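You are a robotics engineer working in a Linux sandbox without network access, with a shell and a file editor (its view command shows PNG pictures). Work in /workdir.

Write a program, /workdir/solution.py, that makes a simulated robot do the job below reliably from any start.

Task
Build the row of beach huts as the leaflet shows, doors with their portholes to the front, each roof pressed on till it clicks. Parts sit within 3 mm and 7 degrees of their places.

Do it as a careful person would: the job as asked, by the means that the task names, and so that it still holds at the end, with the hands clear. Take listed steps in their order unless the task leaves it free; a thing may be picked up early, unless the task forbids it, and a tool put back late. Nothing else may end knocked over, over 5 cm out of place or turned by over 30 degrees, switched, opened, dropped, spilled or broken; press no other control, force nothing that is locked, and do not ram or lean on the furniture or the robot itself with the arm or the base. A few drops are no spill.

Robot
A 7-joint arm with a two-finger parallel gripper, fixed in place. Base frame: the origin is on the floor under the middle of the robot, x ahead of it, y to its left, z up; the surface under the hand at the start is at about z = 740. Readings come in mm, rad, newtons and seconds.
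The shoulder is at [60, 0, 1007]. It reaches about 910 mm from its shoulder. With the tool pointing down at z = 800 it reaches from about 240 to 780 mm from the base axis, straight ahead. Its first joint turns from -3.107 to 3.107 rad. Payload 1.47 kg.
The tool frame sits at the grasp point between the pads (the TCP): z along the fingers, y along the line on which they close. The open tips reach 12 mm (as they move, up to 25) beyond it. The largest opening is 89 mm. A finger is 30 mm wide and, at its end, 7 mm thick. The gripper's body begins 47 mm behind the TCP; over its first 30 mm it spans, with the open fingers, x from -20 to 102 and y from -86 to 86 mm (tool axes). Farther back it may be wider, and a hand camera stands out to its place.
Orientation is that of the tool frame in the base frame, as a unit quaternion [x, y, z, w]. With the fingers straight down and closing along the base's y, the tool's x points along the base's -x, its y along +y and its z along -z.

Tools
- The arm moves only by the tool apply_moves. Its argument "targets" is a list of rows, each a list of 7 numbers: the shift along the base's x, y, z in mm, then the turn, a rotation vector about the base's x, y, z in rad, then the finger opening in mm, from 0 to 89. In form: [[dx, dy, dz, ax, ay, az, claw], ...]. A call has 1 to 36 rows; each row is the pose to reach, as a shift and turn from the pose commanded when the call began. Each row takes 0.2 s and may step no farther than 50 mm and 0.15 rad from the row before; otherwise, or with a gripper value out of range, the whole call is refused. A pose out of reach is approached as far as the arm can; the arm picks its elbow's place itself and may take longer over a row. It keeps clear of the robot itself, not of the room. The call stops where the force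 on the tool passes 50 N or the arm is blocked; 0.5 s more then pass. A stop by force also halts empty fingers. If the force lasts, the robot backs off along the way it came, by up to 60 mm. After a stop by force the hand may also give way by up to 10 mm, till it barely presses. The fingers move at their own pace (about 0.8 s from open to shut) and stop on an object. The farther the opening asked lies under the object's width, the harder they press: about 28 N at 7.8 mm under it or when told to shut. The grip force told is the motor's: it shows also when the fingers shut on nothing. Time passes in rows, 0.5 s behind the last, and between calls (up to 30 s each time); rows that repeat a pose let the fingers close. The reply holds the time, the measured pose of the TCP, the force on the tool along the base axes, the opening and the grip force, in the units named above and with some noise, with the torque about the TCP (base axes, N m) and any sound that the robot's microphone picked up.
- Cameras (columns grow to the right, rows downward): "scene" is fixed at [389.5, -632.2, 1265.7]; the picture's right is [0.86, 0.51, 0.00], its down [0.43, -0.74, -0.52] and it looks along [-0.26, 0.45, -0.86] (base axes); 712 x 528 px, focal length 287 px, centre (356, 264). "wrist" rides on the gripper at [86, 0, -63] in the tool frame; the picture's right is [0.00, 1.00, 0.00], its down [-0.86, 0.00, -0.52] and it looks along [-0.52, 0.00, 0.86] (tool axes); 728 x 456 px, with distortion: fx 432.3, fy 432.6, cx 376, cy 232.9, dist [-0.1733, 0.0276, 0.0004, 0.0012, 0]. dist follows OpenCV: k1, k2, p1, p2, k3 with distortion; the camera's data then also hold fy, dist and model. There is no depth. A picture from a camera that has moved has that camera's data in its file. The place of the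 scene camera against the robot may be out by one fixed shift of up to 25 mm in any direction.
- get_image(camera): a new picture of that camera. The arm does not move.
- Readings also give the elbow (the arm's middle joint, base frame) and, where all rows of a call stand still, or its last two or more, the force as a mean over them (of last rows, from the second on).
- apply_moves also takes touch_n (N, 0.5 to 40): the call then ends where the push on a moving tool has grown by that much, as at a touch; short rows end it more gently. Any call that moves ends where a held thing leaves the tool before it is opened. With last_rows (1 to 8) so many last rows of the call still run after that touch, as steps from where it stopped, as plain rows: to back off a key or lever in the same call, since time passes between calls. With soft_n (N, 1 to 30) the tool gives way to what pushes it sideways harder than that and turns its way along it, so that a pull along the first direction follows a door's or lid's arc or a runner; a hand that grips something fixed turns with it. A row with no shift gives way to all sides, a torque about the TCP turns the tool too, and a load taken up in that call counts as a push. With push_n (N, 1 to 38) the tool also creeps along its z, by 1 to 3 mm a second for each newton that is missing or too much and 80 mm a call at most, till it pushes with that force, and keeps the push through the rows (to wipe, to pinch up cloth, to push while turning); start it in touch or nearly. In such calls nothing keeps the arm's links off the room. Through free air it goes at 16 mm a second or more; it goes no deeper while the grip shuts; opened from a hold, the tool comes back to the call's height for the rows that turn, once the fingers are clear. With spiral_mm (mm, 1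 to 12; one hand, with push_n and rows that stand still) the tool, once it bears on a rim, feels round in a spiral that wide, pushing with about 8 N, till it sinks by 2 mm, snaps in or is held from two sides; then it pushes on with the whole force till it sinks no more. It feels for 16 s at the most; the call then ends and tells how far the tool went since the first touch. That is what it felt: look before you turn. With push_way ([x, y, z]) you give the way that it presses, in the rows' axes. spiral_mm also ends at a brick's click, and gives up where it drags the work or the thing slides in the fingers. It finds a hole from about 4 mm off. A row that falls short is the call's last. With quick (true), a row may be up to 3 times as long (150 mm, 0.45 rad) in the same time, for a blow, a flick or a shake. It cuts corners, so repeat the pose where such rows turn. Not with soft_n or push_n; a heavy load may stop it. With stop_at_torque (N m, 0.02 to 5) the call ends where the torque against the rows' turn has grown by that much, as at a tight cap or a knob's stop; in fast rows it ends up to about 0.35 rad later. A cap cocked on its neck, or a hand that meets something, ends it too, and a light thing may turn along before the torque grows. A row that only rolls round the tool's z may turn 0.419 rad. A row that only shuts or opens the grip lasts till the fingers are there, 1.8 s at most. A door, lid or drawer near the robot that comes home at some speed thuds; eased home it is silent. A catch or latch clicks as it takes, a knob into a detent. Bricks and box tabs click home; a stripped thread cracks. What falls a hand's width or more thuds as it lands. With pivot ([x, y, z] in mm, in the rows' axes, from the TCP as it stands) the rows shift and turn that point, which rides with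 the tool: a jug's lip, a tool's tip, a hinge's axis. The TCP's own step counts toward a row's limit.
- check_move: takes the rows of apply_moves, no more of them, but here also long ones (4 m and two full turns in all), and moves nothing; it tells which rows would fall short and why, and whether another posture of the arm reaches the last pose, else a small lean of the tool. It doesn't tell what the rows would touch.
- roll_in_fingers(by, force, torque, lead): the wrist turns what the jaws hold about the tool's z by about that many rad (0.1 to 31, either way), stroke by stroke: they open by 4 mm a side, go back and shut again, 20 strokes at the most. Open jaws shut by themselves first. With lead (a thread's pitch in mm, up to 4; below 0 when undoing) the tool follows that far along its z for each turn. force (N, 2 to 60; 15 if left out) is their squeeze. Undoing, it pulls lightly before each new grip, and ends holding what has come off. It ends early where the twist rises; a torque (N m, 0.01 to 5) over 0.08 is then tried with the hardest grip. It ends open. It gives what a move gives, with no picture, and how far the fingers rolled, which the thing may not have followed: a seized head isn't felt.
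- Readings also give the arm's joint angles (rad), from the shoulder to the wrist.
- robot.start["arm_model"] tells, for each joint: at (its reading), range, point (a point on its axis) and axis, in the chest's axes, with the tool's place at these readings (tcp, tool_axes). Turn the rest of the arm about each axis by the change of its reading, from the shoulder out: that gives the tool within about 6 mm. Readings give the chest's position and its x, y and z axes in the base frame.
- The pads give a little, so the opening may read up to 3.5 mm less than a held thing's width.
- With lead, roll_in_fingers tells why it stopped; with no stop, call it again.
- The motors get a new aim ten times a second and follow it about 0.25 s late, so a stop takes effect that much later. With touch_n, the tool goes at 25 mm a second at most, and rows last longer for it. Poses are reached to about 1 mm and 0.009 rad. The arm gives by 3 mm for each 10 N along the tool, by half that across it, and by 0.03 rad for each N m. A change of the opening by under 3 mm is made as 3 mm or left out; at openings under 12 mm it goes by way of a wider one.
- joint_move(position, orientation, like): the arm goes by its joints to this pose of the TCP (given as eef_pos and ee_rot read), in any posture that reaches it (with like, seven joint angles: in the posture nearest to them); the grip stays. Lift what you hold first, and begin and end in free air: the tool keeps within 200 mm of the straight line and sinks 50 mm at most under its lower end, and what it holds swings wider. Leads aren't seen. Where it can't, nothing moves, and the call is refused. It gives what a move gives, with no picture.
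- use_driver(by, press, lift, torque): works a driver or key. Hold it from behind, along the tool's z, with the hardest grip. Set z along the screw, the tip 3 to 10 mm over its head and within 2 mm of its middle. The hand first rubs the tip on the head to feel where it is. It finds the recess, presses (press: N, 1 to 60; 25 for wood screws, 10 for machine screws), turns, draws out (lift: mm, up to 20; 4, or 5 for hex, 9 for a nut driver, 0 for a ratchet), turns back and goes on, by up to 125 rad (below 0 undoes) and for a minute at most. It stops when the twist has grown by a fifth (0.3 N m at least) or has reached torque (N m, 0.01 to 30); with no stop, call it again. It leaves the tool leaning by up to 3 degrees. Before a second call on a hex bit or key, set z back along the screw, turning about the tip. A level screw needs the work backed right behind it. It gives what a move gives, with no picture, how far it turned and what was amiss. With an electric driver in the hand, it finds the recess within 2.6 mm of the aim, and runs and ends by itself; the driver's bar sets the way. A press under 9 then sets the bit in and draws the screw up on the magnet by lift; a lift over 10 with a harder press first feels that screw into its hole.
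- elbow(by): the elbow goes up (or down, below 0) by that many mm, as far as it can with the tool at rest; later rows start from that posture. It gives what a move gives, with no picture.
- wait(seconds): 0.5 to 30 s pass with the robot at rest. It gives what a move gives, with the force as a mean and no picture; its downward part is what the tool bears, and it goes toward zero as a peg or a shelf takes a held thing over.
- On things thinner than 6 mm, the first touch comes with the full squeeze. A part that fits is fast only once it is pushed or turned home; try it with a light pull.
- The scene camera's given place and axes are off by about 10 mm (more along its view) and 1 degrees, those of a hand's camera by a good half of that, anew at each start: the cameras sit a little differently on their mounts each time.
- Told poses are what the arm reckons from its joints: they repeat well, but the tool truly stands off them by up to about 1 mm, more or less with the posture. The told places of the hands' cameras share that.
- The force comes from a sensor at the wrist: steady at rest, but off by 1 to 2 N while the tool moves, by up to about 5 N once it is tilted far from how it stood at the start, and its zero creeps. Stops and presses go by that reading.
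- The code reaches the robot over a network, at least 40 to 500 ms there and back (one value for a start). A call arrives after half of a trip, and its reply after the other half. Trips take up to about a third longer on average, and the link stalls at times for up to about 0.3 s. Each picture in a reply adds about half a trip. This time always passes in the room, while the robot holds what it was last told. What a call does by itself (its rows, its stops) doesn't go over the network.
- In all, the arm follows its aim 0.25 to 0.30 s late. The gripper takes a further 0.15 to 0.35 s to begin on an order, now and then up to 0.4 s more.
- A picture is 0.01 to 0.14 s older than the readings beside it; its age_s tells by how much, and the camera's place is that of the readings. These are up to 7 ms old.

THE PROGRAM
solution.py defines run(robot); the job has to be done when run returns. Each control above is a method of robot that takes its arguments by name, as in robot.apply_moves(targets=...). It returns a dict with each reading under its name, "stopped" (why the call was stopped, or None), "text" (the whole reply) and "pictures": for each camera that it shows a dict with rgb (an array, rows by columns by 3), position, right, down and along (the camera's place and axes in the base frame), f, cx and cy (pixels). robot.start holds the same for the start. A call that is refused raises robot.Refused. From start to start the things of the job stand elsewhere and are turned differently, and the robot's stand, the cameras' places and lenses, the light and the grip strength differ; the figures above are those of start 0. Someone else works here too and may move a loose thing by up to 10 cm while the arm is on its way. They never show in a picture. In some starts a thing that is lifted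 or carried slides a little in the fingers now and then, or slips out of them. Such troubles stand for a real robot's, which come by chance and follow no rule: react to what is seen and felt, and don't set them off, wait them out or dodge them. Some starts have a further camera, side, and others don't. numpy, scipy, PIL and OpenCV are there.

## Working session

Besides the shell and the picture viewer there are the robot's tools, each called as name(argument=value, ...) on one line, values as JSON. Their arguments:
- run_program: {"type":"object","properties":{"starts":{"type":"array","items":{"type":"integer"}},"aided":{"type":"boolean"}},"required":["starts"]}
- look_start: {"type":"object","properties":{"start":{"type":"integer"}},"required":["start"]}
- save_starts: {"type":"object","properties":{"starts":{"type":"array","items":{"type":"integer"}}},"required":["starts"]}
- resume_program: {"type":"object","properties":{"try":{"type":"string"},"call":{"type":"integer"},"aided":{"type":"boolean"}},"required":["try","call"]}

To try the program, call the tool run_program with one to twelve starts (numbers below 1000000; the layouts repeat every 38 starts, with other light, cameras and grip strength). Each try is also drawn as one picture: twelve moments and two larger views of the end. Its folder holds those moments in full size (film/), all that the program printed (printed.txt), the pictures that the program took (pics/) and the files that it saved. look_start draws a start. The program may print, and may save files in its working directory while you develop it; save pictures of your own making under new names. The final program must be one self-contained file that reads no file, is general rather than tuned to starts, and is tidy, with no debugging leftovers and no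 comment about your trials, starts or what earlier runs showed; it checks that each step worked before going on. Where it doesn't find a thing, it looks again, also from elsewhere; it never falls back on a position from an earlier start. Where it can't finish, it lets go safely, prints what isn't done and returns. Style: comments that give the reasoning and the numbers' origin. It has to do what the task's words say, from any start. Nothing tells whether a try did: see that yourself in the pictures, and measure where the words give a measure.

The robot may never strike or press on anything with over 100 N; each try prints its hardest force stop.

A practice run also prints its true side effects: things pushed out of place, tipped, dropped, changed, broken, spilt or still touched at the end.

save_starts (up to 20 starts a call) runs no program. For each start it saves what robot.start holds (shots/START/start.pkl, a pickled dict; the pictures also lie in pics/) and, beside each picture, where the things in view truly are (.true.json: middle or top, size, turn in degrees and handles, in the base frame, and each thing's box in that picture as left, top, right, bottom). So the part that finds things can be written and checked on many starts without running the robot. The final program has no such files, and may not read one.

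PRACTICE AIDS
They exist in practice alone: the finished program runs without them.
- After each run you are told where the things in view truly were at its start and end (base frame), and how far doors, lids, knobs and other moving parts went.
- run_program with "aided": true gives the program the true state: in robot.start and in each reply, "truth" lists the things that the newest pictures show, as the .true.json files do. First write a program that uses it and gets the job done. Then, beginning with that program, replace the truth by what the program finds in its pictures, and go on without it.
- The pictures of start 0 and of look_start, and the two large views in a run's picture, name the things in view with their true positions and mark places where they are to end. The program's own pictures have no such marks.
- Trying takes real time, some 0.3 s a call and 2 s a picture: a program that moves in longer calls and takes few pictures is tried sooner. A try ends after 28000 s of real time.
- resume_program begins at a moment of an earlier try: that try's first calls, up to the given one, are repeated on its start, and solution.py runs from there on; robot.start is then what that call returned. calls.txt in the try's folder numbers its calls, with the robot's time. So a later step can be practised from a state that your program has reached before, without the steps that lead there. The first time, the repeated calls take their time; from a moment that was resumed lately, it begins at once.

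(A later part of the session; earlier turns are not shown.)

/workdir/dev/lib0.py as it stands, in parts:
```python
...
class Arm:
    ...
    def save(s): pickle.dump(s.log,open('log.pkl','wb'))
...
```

run_program(starts=[5001,61234,8842,72017,399])

```text
start 5001: the program ran to its end; ended at 1936 s after 796 calls; force stops 0; side effects: none; picture: runs/031_start5001/film.png
truly, at the start (base frame, mm): model beach middle [514.0, -368.0, 756.0], turned -128.0 degrees; red beach hut middle [665.0, -182.0, 774.0], turned -132.0 degrees; yellow hut door middle [364.0, -548.0, 775.0], turned -135.0 degrees; finial middle [407.0, -239.0, 760.0], turned -136.0 degrees; yellow beach hut middle [745.0, 2.0, 774.0], turned 139.0 degrees; blue hut door middle [406.0, -591.0, 775.0], turned -135.0 degrees; finial middle [297.0, -523.0, 770.0], turned -135.0 degrees; green beach hut middle [600.0, -124.0, 774.0], turned -132.0 degrees; red hut door middle [315.0, -598.0, 775.0], turned -135.0 degrees; finial middle [280.0, -628.0, 768.0], turned -62.0 degrees; blue beach hut middle [659.0, -58.0, 774.0], turned -132.0 degrees; green hut door middle [357.0, -640.0, 775.0], turned -135.0 degrees; finial middle [232.0, -561.0, 768.0], turned 83.0 degrees; rowing boat middle [59.0, -560.0, 753.0], turned -154.0 degrees; gull post middle [204.0, -459.0, 768.0], turned -102.0 degrees; parasol middle [131.0, -677.0, 770.0], turned 114.0 degrees
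truly, at the end (base frame, mm): model beach middle [514.0, -368.0, 756.0], turned -128.0 degrees; red beach hut middle [614.0, -306.0, 786.0], turned -128.0 degrees; yellow hut door middle [598.0, -293.0, 785.0], turned -128.0 degrees; finial middle [614.0, -306.0, 843.0], turned -125.0 degrees; yellow beach hut middle [568.0, -364.0, 786.0], turned -129.0 degrees; blue hut door middle [552.0, -352.0, 785.0], turned -129.0 degrees; finial middle [568.0, -364.0, 843.0], turned -82.0 degrees; green beach hut middle [522.0, -422.0, 786.0], turned -129.0 degrees; red hut door middle [507.0, -409.0, 785.0], turned -129.0 degrees; finial middle [476.0, -480.0, 843.0], turned -85.0 degrees; blue beach hut middle [476.0, -480.0, 786.0], turned -128.0 degrees; green hut door middle [460.0, -468.0, 785.0], turned -128.0 degrees; finial middle [522.0, -422.0, 843.0], turned 136.0 degrees; rowing boat middle [536.0, -265.0, 764.0], turned -129.0 degrees; gull post middle [403.0, -432.0, 779.0], turned -129.0 degrees; parasol middle [449.0, -374.0, 780.0], turned 172.0 degrees
red door: it slipped out of the fingers.
red door: the fingers didn't close on it.
red door: the fingers didn't close on it.
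red door: it doesn't sit right.
boat: it didn't stay as it was set down.
The row of beach huts is built.

start 61234: the program ran to its end; ended at 1240 s after 590 calls; force stops 0; side effects: none; picture: runs/031_start61234/film.png
truly, at the start (base frame, mm): model beach middle [474.0, -337.0, 756.0], turned -143.0 degrees; red beach hut middle [590.0, -107.0, 774.0], turned -129.0 degrees; yellow hut door middle [293.0, -477.0, 775.0], turned -135.0 degrees; finial middle [233.0, -687.0, 760.0], turned -165.0 degrees; yellow beach hut middle [648.0, 64.0, 774.0], turned -104.0 degrees; blue hut door middle [336.0, -520.0, 775.0], turned -135.0 degrees; finial middle [243.0, -474.0, 768.0], turned 147.0 degrees; green beach hut middle [522.0, -52.0, 774.0], turned -129.0 degrees; red hut door middle [244.0, -527.0, 775.0], turned -135.0 degrees; finial middle [199.0, -444.0, 768.0], turned 8.0 degrees; blue beach hut middle [578.0, 17.0, 774.0], turned -129.0 degrees; green hut door middle [286.0, -569.0, 775.0], turned -135.0 degrees; finial middle [149.0, -486.0, 768.0], turned -100.0 degrees; rowing boat middle [241.0, -263.0, 751.0], turned 30.0 degrees; gull post middle [252.0, -625.0, 776.0], turned -115.0 degrees; parasol middle [72.0, -427.0, 770.0], turned -47.0 degrees
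truly, at the end (base frame, mm): model beach middle [474.0, -337.0, 756.0], turned -143.0 degrees; red beach hut middle [587.0, -301.0, 786.0], turned -143.0 degrees; yellow hut door middle [574.0, -285.0, 785.0], turned -143.0 degrees; finial middle [586.0, -301.0, 843.0], turned -129.0 degrees; yellow beach hut middle [528.0, -346.0, 786.0], turned -143.0 degrees; blue hut door middle [516.0, -330.0, 785.0], turned -143.0 degrees; finial middle [469.0, -391.0, 843.0], turned 176.0 degrees; green beach hut middle [469.0, -391.0, 786.0], turned -143.0 degrees; red hut door middle [457.0, -374.0, 785.0], turned -143.0 degrees; finial middle [528.0, -346.0, 843.0], turned 44.0 degrees; blue beach hut middle [410.0, -435.0, 786.0], turned -143.0 degrees; green hut door middle [399.0, -419.0, 785.0], turned -142.0 degrees; finial middle [410.0, -435.0, 843.0], turned -66.0 degrees; rowing boat middle [521.0, -241.0, 764.0], turned -143.0 degrees; gull post middle [352.0, -371.0, 779.0], turned -143.0 degrees; parasol middle [410.0, -327.0, 780.0], turned -23.0 degrees
The row of beach huts is built.

start 8842: the program ran to its end; ended at 1445 s after 664 calls; force stops 0; side effects: none; picture: runs/031_start8842/film.png
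truly, at the start (base frame, mm): model beach middle [480.0, -326.0, 756.0], turned -131.0 degrees; red beach hut middle [571.0, -108.0, 774.0], turned -133.0 degrees; yellow hut door middle [293.0, -477.0, 775.0], turned -135.0 degrees; finial middle [382.0, -539.0, 760.0], turned 27.0 degrees; yellow beach hut middle [627.0, 102.0, 774.0], turned -170.0 degrees; blue hut door middle [336.0, -520.0, 775.0], turned -135.0 degrees; finial middle [226.0, -453.0, 770.0], turned -135.0 degrees; green beach hut middle [508.0, -48.0, 774.0], turned -133.0 degrees; red hut door middle [244.0, -527.0, 775.0], turned -135.0 degrees; finial middle [203.0, -508.0, 768.0], turned 153.0 degrees; blue beach hut middle [569.0, 16.0, 774.0], turned -133.0 degrees; green hut door middle [286.0, -569.0, 775.0], turned -135.0 degrees; finial middle [149.0, -499.0, 768.0], turned 166.0 degrees; rowing boat middle [174.0, -307.0, 753.0], turned -174.0 degrees; gull post middle [202.0, -642.0, 776.0], turned -83.0 degrees; parasol middle [102.0, -419.0, 771.0], turned -48.0 degrees
truly, at the end (base frame, mm): model beach middle [480.0, -326.0, 756.0], turned -131.0 degrees; red beach hut middle [583.0, -269.0, 786.0], turned -131.0 degrees; yellow hut door middle [567.0, -256.0, 785.0], turned -131.0 degrees; finial middle [583.0, -269.0, 843.0], turned 60.0 degrees; yellow beach hut middle [534.0, -325.0, 786.0], turned -131.0 degrees; blue hut door middle [520.0, -311.0, 785.0], turned -131.0 degrees; finial middle [534.0, -325.0, 843.0], turned -38.0 degrees; green beach hut middle [486.0, -380.0, 786.0], turned -131.0 degrees; red hut door middle [471.0, -366.0, 785.0], turned -131.0 degrees; finial middle [437.0, -435.0, 843.0], turned -157.0 degrees; blue beach hut middle [437.0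, -436.0, 786.0], turned -131.0 degrees; green hut door middle [422.0, -423.0, 785.0], turned -131.0 degrees; finial middle [486.0, -379.0, 843.0], turned -153.0 degrees; rowing boat middle [507.0, -223.0, 764.0], turned -131.0 degrees; gull post middle [367.0, -384.0, 779.0], turned -132.0 degrees; parasol middle [415.0, -329.0, 780.0], turned -11.0 degrees
The row of beach huts is built.

start 72017: the program ran to its end; ended at 1511 s after 645 calls; force stops 0; side effects: none; picture: runs/031_start72017/film.png
truly, at the start (base frame, mm): model beach middle [534.0, -390.0, 756.0], turned -128.0 degrees; red beach hut middle [650.0, -147.0, 774.0], turned -147.0 degrees; yellow hut door middle [359.0, -557.0, 775.0], turned -134.0 degrees; finial middle [285.0, -503.0, 768.0], turned 91.0 degrees; yellow beach hut middle [780.0, 20.0, 774.0], turned -147.0 degrees; blue hut door middle [402.0, -600.0, 775.0], turned -134.0 degrees; finial middle [304.0, -568.0, 768.0], turned 127.0 degrees; green beach hut middle [633.0, -76.0, 774.0], turned -147.0 degrees; red hut door middle [310.0, -607.0, 775.0], turned -134.0 degrees; finial middle [252.0, -534.0, 768.0], turned -78.0 degrees; blue beach hut middle [707.0, -28.0, 774.0], turned -147.0 degrees; green hut door middle [353.0, -649.0, 775.0], turned -134.0 degrees; finial middle [269.0, -588.0, 768.0], turned -109.0 degrees; rowing boat middle [155.0, -502.0, 751.0], turned -176.0 degrees; gull post middle [260.0, -777.0, 768.0], turned 17.0 degrees; parasol middle [270.0, -352.0, 770.0], turned -126.0 degrees
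truly, at the end (base frame, mm): model beach middle [534.0, -390.0, 756.0], turned -128.0 degrees; red beach hut middle [633.0, -327.0, 786.0], turned -127.0 degrees; yellow hut door middle [618.0, -314.0, 785.0], turned -126.0 degrees; finial middle [633.0, -327.0, 843.0], turned 133.0 degrees; yellow beach hut middle [588.0, -385.0, 786.0], turned -127.0 degrees; blue hut door middle [572.0, -373.0, 785.0], turned -127.0 degrees; finial middle [543.0, -444.0, 843.0], turned 175.0 degrees; green beach hut middle [543.0, -444.0, 786.0], turned -127.0 degrees; red hut door middle [527.0, -431.0, 785.0], turned -127.0 degrees; finial middle [588.0, -386.0, 843.0], turned -34.0 degrees; blue beach hut middle [498.0, -502.0, 786.0], turned -128.0 degrees; green hut door middle [482.0, -490.0, 785.0], turned -128.0 degrees; finial middle [498.0, -502.0, 843.0], turned -119.0 degrees; rowing boat middle [554.0, -286.0, 764.0], turned -128.0 degrees; gull post middle [424.0, -455.0, 779.0], turned -127.0 degrees; parasol middle [469.0, -397.0, 780.0], turned -127.0 degrees
yellow hut: it isn't where it was.
The row of beach huts is built.

start 399: the program ran to its end; ended at 1607 s after 668 calls; force stops 0; side effects: none; picture: runs/031_start399/film.png
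truly, at the start (base frame, mm): model beach middle [484.0, -350.0, 756.0], turned -142.0 degrees; red beach hut middle [576.0, -110.0, 774.0], turned -134.0 degrees; yellow hut door middle [293.0, -477.0, 775.0], turned -135.0 degrees; finial middle [226.0, -273.0, 760.0], turned 71.0 degrees; yellow beach hut middle [635.0, 78.0, 774.0], turned -134.0 degrees; blue hut door middle [336.0, -520.0, 775.0], turned -135.0 degrees; finial middle [226.0, -453.0, 770.0], turned -135.0 degrees; green beach hut middle [522.0, -54.0, 774.0], turned -119.0 degrees; red hut door middle [244.0, -527.0, 775.0], turned -135.0 degrees; finial middle [249.0, -477.0, 768.0], turned -157.0 degrees; blue beach hut middle [574.0, 14.0, 774.0], turned -134.0 degrees; green hut door middle [286.0, -569.0, 775.0], turned -135.0 degrees; finial middle [172.0, -527.0, 770.0], turned 114.0 degrees; rowing boat middle [103.0, -403.0, 751.0], turned -133.0 degrees; gull post middle [77.0, -634.0, 752.0], turned 66.0 degrees; parasol middle [16.0, -467.0, 770.0], turned 13.0 degrees
truly, at the end (base frame, mm): model beach middle [484.0, -350.0, 756.0], turned -142.0 degrees; red beach hut middle [596.0, -314.0, 786.0], turned -143.0 degrees; yellow hut door middle [584.0, -298.0, 785.0], turned -142.0 degrees; finial middle [596.0, -314.0, 843.0], turned 93.0 degrees; yellow beach hut middle [538.0, -359.0, 786.0], turned -143.0 degrees; blue hut door middle [525.0, -343.0, 785.0], turned -143.0 degrees; finial middle [538.0, -360.0, 843.0], turned -111.0 degrees; green beach hut middle [479.0, -404.0, 786.0], turned -142.0 degrees; red hut door middle [467.0, -389.0, 785.0], turned -143.0 degrees; finial middle [480.0, -404.0, 843.0], turned -138.0 degrees; blue beach hut middle [421.0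, -450.0, 786.0], turned -142.0 degrees; green hut door middle [408.0, -434.0, 785.0], turned -142.0 degrees; finial middle [421.0, -450.0, 843.0], turned 162.0 degrees; rowing boat middle [530.0, -254.0, 764.0], turned -142.0 degrees; gull post middle [361.0, -385.0, 779.0], turned -143.0 degrees; parasol middle [420.0, -341.0, 780.0], turned -22.0 degrees
The row of beach huts is built.
```

```bash
cd /workdir && md5sum solution.py; python3 - <<'PY'
from PIL import Image
ims=[Image.open(f'/workdir/runs/031_start{s}/film.png').crop((640,600,1280,1000)) for s in (5001,61234,8842,72017,399)]
o=Image.new('RGB',(1920,800))
for i,m in enumerate(ims): o.paste(m,(i%3*640,i//3*400))
o.save('/workdir/v/a.png')
PY
```

```text
089302593ce0e779e3f7690db9d07b45  solution.py
```

View /workdir/v/a.png

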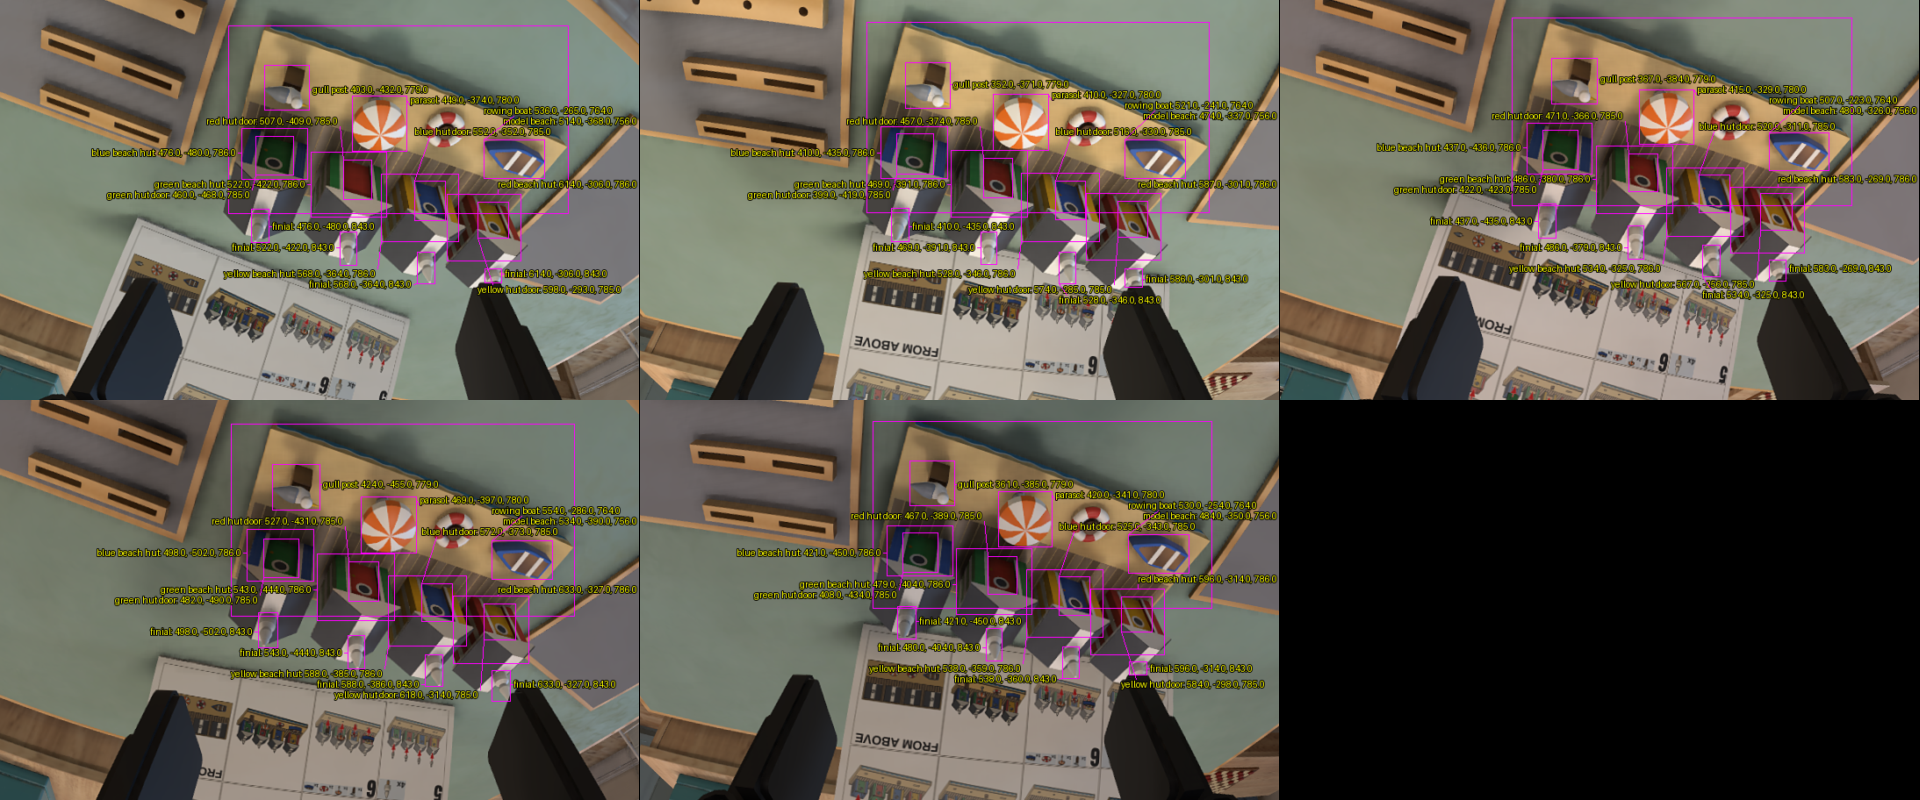

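```bash
cd /workdir && ls runs/031_start5001/ runs/031_start5001/film | head -30; ls runs/031_start5001/pics | wc -l; ls runs/031_start5001/pics/*.png | tail -5; python3 - <<'PY'
from PIL import Image
import glob
fs=sorted(glob.glob('/workdir/runs/031_start5001/pics/*wrist*.png'))[-4:]
o=Image.new('RGB',(1456,912))
for i,f in enumerate(fs): o.paste(Image.open(f),(i%2*728,i//2*456))
o.save('/workdir/v/a.png')
PY
```

```text
runs/031_start5001/:
calls.txt
film
film.png
pics
printed.txt
solution.py

runs/031_start5001/film:
00_0s.png
01_43s.png
02_109s.png
03_197s.png
04_313s.png
05_439s.png
06_696s.png
07_967s.png
08_1198s.png
09_1404s.png
10_1732s.png
11_1936s.png
388
runs/031_start5001/pics/841_wrist.png
runs/031_start5001/pics/843_wrist.png
runs/031_start5001/pics/847_wrist.png
runs/031_start5001/pics/851_wrist.png
runs/031_start5001/pics/856_wrist.png
```

View /workdir/v/a.png

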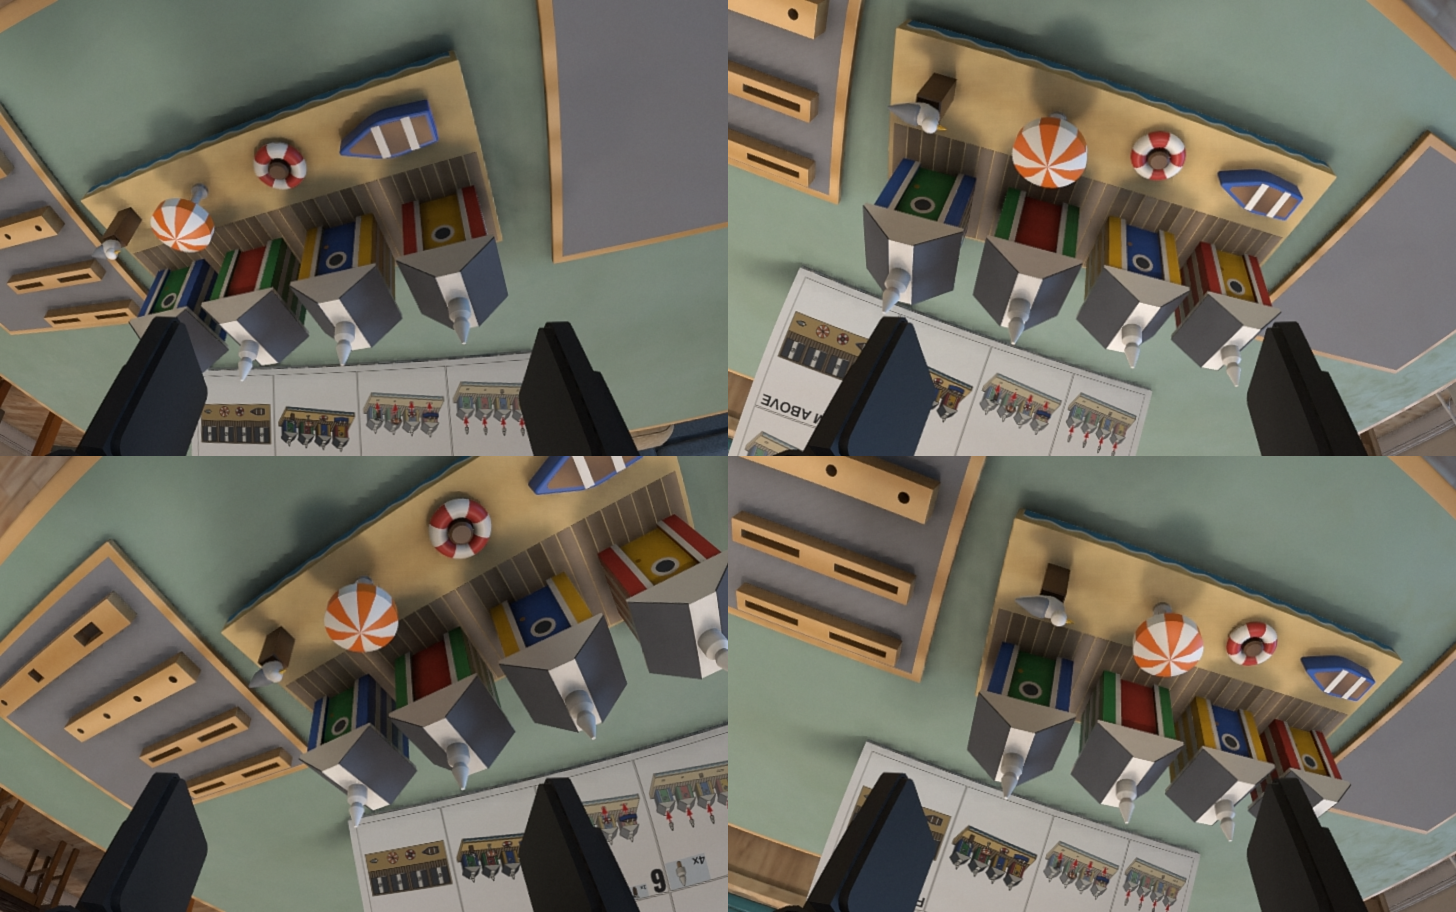

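```bash
cd /workdir; grep get_image runs/031_start5001/calls.txt | awk '$2>430 && $2<830 {printf "%s:%d ",$1,$2}'; echo; ls runs/031_start5001/pics/*wrist.png | sed 's/.*\///; s/_.*//' | awk '$1>170 && $1<400' | tr '\n' ' '; grep -l "door: it slipped" runs/0[12][0-9]*/printed.txt runs/03*/printed.txt
```

```text
180:440 183:450 192:468 195:472 204:489 206:493 208:498 211:508 213:516 216:527 228:552 230:558 232:563 235:578 238:589 246:603 249:608 258:624 261:660 265:667 276:690 279:699 281:704 283:735 288:751 299:773 301:778 303:784 306:796 308:801 318:820 
171 179 183 186 196 199 209 214 217 227 230 239 242 244 247 249 253 266 268 270 273 277 285 288 298 302 306 317 321 323 326 331 342 345 347 350 352 363 371 377 379 381 383 392 395 runs/013_start8/printed.txt
runs/014_start20/printed.txt
runs/015_start0/printed.txt
runs/020_start85/printed.txt
runs/021_start2/printed.txt
runs/021_start3/printed.txt
runs/021_start4/printed.txt
runs/022_start122/printed.txt
runs/023_start128/printed.txt
runs/031_start5001/printed.txt
```

```bash
cd /workdir && python3 - <<'PY'
from PIL import Image, ImageDraw
ids=[244,247,249,253,266,270,277,285,288,298,302,306,317,321,323,326]
o=Image.new('RGB',(1456,912))
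for i,n in enumerate(ids):
    m=Image.open(f'/workdir/runs/031_start5001/pics/{n}_wrist.png').resize((364,228)); ImageDraw.Draw(m).text((3,3),str(n),fill=(255,255,0)); o.paste(m,(i%4*364,i//4*228))
o.save('/workdir/v/a.png')
PY
```

```text
(no output)
```

View /workdir/v/a.png

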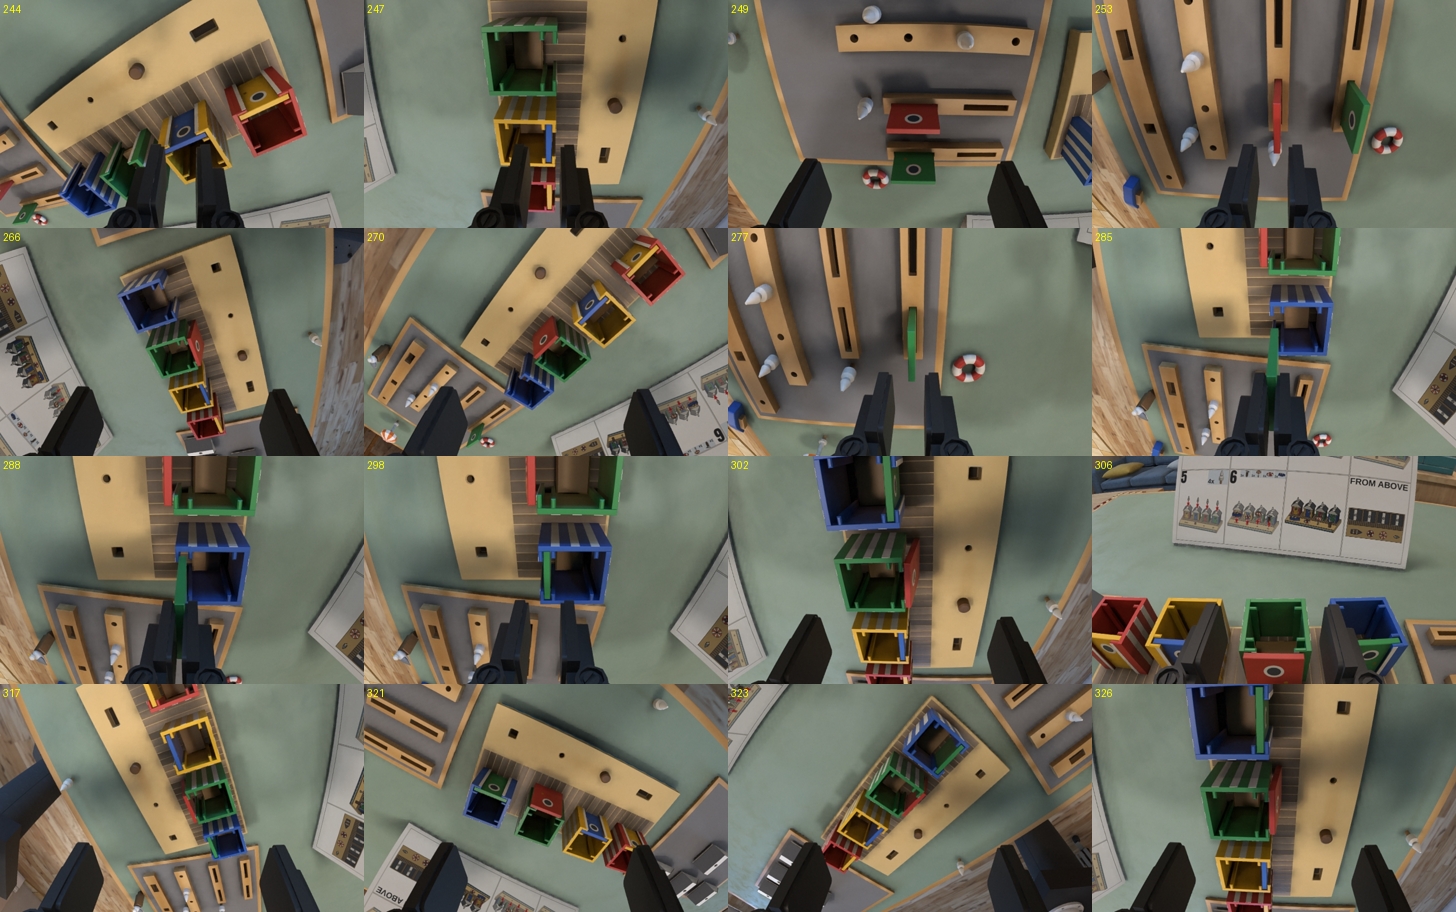

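```bash
cd /workdir && ls runs/031_start5001/pics/*wrist.png | sed 's/.*\///; s/_.*//' | awk '$1>326 && $1<450' | tr '\n' ' '; python3 - <<'PY'
from PIL import Image, ImageDraw
import glob
ids=sorted(int(f.split('/')[-1].split('_')[0]) for f in glob.glob('/workdir/runs/031_start5001/pics/*_wrist.png'))
ids=[i for i in ids if i>326][:16]
o=Image.new('RGB',(1456,912))
for i,n in enumerate(ids):
    m=Image.open(f'/workdir/runs/031_start5001/pics/{n}_wrist.png').resize((364,228)); ImageDraw.Draw(m).text((3,3),str(n),fill=(255,255,0)); o.paste(m,(i%4*364,i//4*228))
o.save('/workdir/v/a.png')
PY
```

```text
331 342 345 347 350 352 363 371 377 379 381 383 392 395 404 406 408 412 415 417 419 422 425 427 429 431 433 435 437 441 443 445 447 449 
```

View /workdir/v/a.png

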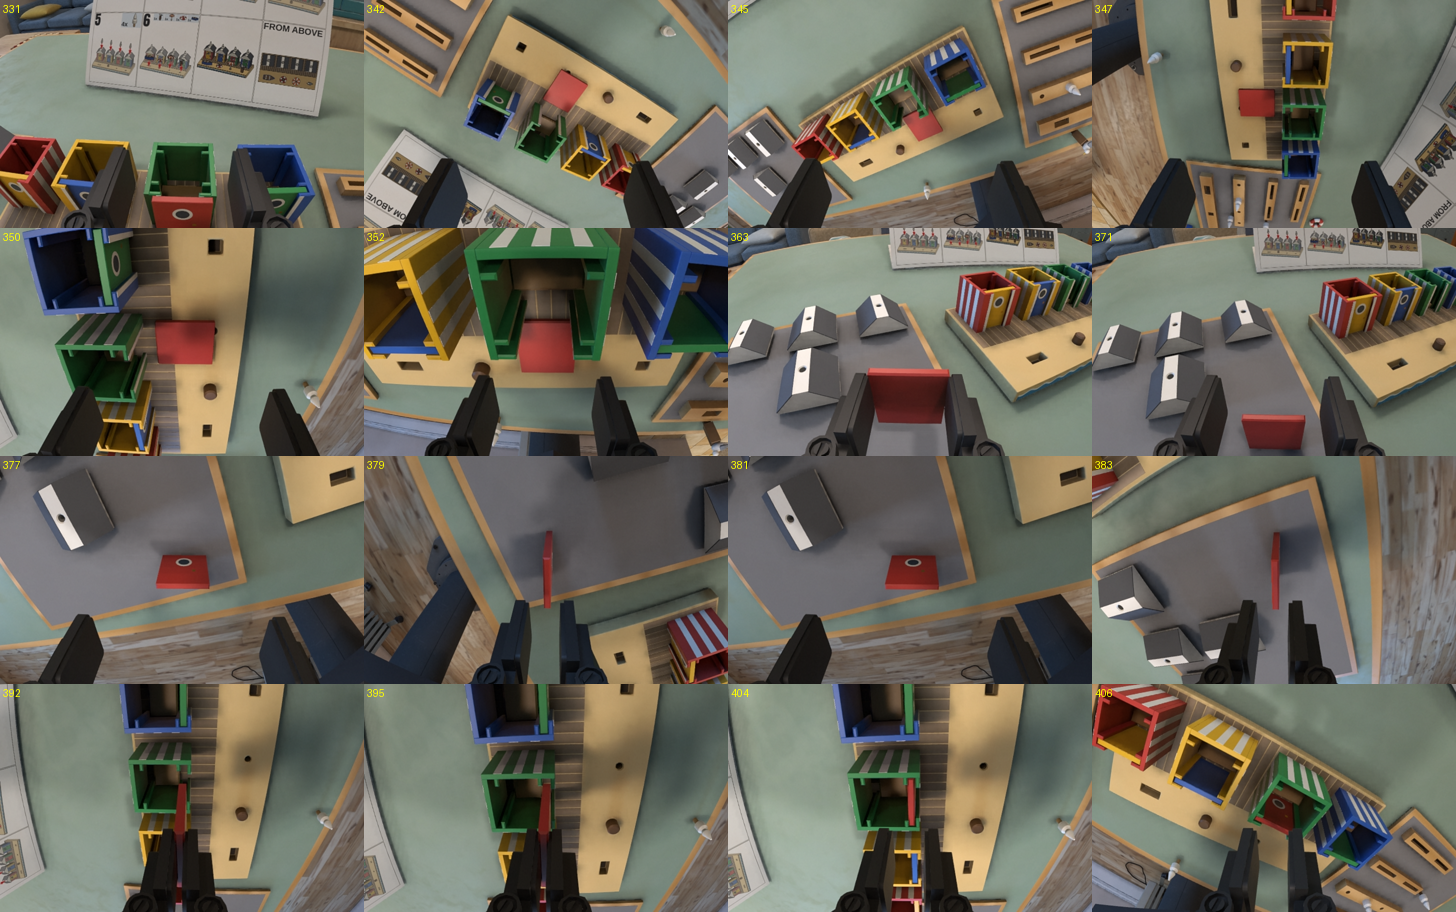

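```bash
cd /workdir && grep -h "found .*\(hut\|door\)" runs/0[12][0-9]*/log.txt runs/030*/log.txt 2>/dev/null | cut -c1-80; grep -n "class Body" -A32 src/a_geom.py; sed -n '/^class Evidence/,/^def seen_from_above/p' src/d_find.py | sed -n '/def score/,$p' | head -30; python3 - <<'PY'
from PIL import Image, ImageDraw
import glob
rs=['020_start85','022_start122','023_start128','015_start0']
o=Image.new('RGB',(1456,228))
for i,r in enumerate(rs):
    fs=sorted(glob.glob(f'/workdir/runs/{r}/pics/*_wrist.png'),key=lambda f:int(f.split('/')[-1].split('_')[0]))
    if not fs: print('no pics',r); continue
    m=Image.open(fs[-3]).crop((100,60,650,400)).resize((364,228)); ImageDraw.Draw(m).text((3,3),r,fill=(255,255,0)); o.paste(m,(i*364,0))
o.save('/workdir/v/a.png')
PY
```

```text
found red door [274. -54.   0.] 73 2.8 0.59
found green door [271. 124. -13.] 100 2.6 0.52
found green door [-192. -221.  -10.] 90 1.5 0.66
found green door [-192. -153.   -9.] 90 2.5 0.55
found green door [-193. -221.  -10.] 90 1.5 0.66
found green door [301. -46.  15.] 6 2.4 0.56
found red hut [-252. -101.   14.] 0 2.1 0.41
found yellow hut [-37.  40.  26.] 0 1.3 0.41
found red door [310.  25.  16.] 0 2.5 0.55
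found green hut [20. 34. 30.] 8 1.8 0.47
found blue door [247. 151.  15.] 0 2.4 0.53
found red door [31. 57. 12.] 101 2.1 0.3
found red door [27. 20. 62.] 7 1.8 0.34
found red door [36. 21. 69.] 80 1.8 0.3
found red door [-350.  -77.   13.] 0 2.8 0.58
found green hut [33. 51. 31.] 8 1.4 0.4
found blue hut [-339.  -80.   14.] 0 2.1 0.42
found blue door [-41. -50.   9.] 90 2.8 0.57
found blue door [-272.  -99.    9.] 90 2.8 0.47
found blue door [-264.  -84.   14.] 0 2.8 0.51
found green hut [24. 38. 29.] 7 1.4 0.35
found blue hut [101.  44.  29.] 7 1.8 0.45
found blue door [-48. -50.  10.] 103 2.8 0.47
found blue door [-251.  -91.   -9.] 90 2.8 0.58
found blue door [-348. -142.   -9.] 90 2.9 0.51
found blue door [-34.  24.  13.] 0 2.7 0.45
found blue door [-58.  25.  13.] 0 2.1 0.46
found green door [115.  29.  17.] 6 2.2 0.61
found red door [315. -12.   1.] 114 3.0 0.56
found red door [344.  -3.  -1.] 108 2.9 0.54
found red door [ 293. -112.   15.] 3 2.6 0.68
found blue hut [-293. -124.   14.] 0 2.1 0.46
found yellow hut [-407.   20.   14.] 0 1.5 0.45
found green hut [37. 40. 26.] 0 1.3 0.38
found blue hut [-261. -163.   14.] 0 2.0 0.34
found blue hut [ 59. -45.  26.] 0 2.0 0.49
found green hut [37. 25. 30.] 8 1.3 0.35
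    def score(self, body, shifts, grain):
        """For each shift of the body: the log odds summed over the mm2 that it shows, and that area."""
        view = self.view
        corners = view.project(apply(body.T, body.shape.all))
        gap = grain * view.focal[0] / norm(body.middle - view.eye)
        low, high = np.maximum(corners.min(0), -50), np.minimum(corners.max(0), view.size + 50)
        if (high - low).min() < gap:
            return np.zeros((2, len(shifts)))
        pixels = np.mgrid[low[0]:high[0]:gap, low[1]:high[1]:gap].reshape(2, -1).T + gap / 2
        depth, paint = body.cast(view.eye, view.rays(pixels))
        pixels, depth, paint = (a[paint >= 0] for a in (pixels, depth, paint))
        # A small shift only slides the body's picture along.
        slide = view.project(body.middle + shifts) - view.project(body.middle)
        at = [np.clip((pixels[:, i] + slide[:, i, None]) / 2 + 0.5, 0, view.size[i] // 2 - 1).astype(int)
              for i in (1, 0)]
        at = at[0] * self.depth.shape[1] + at[1]
        further = shifts @ unit(body.middle - view.eye)
        shows = (self.depth.take(at) > depth + further[:, None] - 6) & (self.clear.take(at) > 0)
        odds = sum((self.of(p).take(at[:, paint == p]) * shows[:, paint == p]).sum(1) for p in np.unique(paint))
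        area = (shows * np.where(self.most.take(at) > 0, 1, 0.4)).sum(1)
        return np.array([odds + np.zeros(len(shifts)), area]) * grain ** 2


def seen_from_above(evidence, paint, pixels):
```

View /workdir/v/a.png

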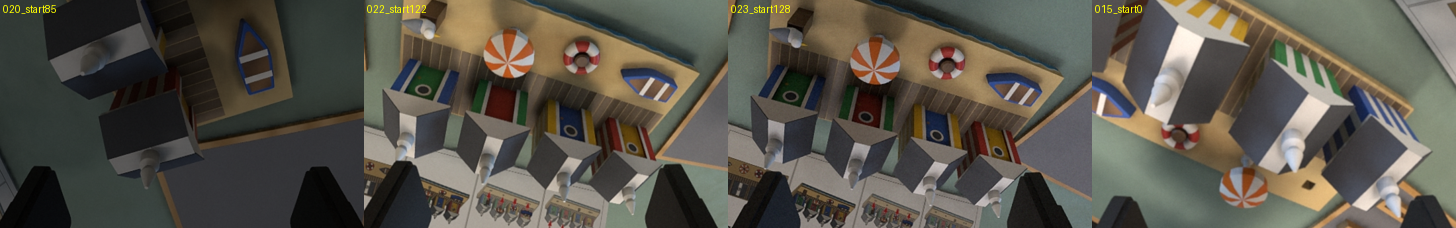

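```bash
cd /workdir; grep -h -A26 "^class Body" src/*.py; grep -n "door" runs/022_start122/log.txt | grep -v "^.*on the" | cut -c1-110 | sed -n 1,40p | tail -22; grep -n "^red door" runs/022_start122/log.txt | cut -c1-120
```

```text
class Body:
    """A thing in the room: its kind, model and pose."""

    def __init__(self, kind, shape, T=np.eye(4), colour=""):
        self.kind, self.shape, self.T, self.colour = kind, shape, T, colour

    def __str__(self):
        return f"{self.colour} {self.kind}".strip()

    def at(self, T):
        return Body(self.kind, self.shape, T, self.colour)

    @property
    def middle(self):
        return apply(self.T, self.shape.middle)

    def distance(self, points):
        return self.shape.distance(apply(inverse(self.T), points))

    def cast(self, eye, rays):
        """Depth along each ray (inf for a miss) and the paint there (-1 for a miss)."""
        depth, paint = np.full(len(rays), np.inf), np.full(len(rays), -1)
        to = self.middle - eye
        near = (rays @ to) ** 2 > to @ to - self.shape.radius ** 2
        if near.any():
            d, face = self.shape.cast(apply(inverse(self.T), eye), rays[near] @ self.T[:3, :3])
            depth[near], paint[near] = d, np.where(face < 0, -1, self.shape.paint[face])
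78:    seen yellow door [-0.2 -0.6 -0.3] [0.  0.  0.2] 2.6 0.62
88:    seen yellow door [-0.1  0.1 -0. ] [ 0.  -0.  -0.9] 2.7 0.75
91:    seen blue door [-0.5 -0.4  0.4] [-0.  -0.   0.1] 2.4 0.66
101:    seen blue door [-0.9 -1.4 -0. ] [ 0.   0.  -0.3] 2.7 0.67
104:    seen red door [-0.4 -0.2  0.5] [ 0.  0. -0.] 2.5 0.66
107:  MISHAP red door: it slipped out of the fingers call 278 view 78
108:    seen green door [ 0.1 -0.5 -0. ] [ 0.   0.1 -0.2] 2.2 0.49
113:found red door [315. -12.   1.] 114 3.0 0.56
117:    seen green door [-0.8  0.4  0.4] [-0.  0.  0.] 2.3 0.55
127:    seen green door [ 0.2  0.6 -0. ] [ 0.  -0.   0.2] 2.6 0.61
130:    seen red door [ 0.3  0.4 -1.6] [ 0.1 -0.1  0. ] 1.1 0.40
136:    seen red door [2.2 0.8 4. ] [-125.6   97.8   62.7] -1.2 0.09
137:found red door [344.  -3.  -1.] 108 2.9 0.54
140:    seen red door [-0.   0.3 -1.1] [0.1 0.  0.1] 2.9 0.53
142:  MISHAP red door: the hand was stopped on its way call 341 view 93
155:    seen red door [-0.1 -0.7 -0.4] [ 0.1  0.1 -0. ] 2.9 0.56
157:    seen red door [-0.2  0.3 -0.4] [ 0.  -0.1 -0.2] 2.9 0.55
160:    seen red door [-0.3  0.6 -0. ] [-0.   0.1 -1.2] 2.7 0.50
162:    seen red door [ 0.3  0.2 -1.2] [   0.1    0.3 -178.4] 2.7 0.49
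164:    seen red door [ 0.1 -0.3 -0.7] [-0.  -0.   0.3] 2.7 0.67
176:    seen red door [-0.9  0.4  0. ] [0.  0.  0.1] 2.5 0.55
103:red door on the green hut: cost 0.5 tilts 0/0 w5.0 rise 16 call 264 view 76
129:red door on the green hut aside red door: cost 11.8 tilts 34/80 w43.0 rise 0 call 311 view 86
139:red door on the green hut aside red door: cost 11.4 tilts 28/80 w43.0 rise 0 call 329 view 91
156:red door on the green hut aside red door: cost 12.5 tilts 27/80 w43.0 rise 0 call 359 view 97
161:red door on the green hut: cost 1.1 tilts 0/0 w5.0 rise 16 call 381 view 101
163:red door on the green hut: cost 1.0 tilts 0/0 w5.0 rise 16 call 389 view 103
```

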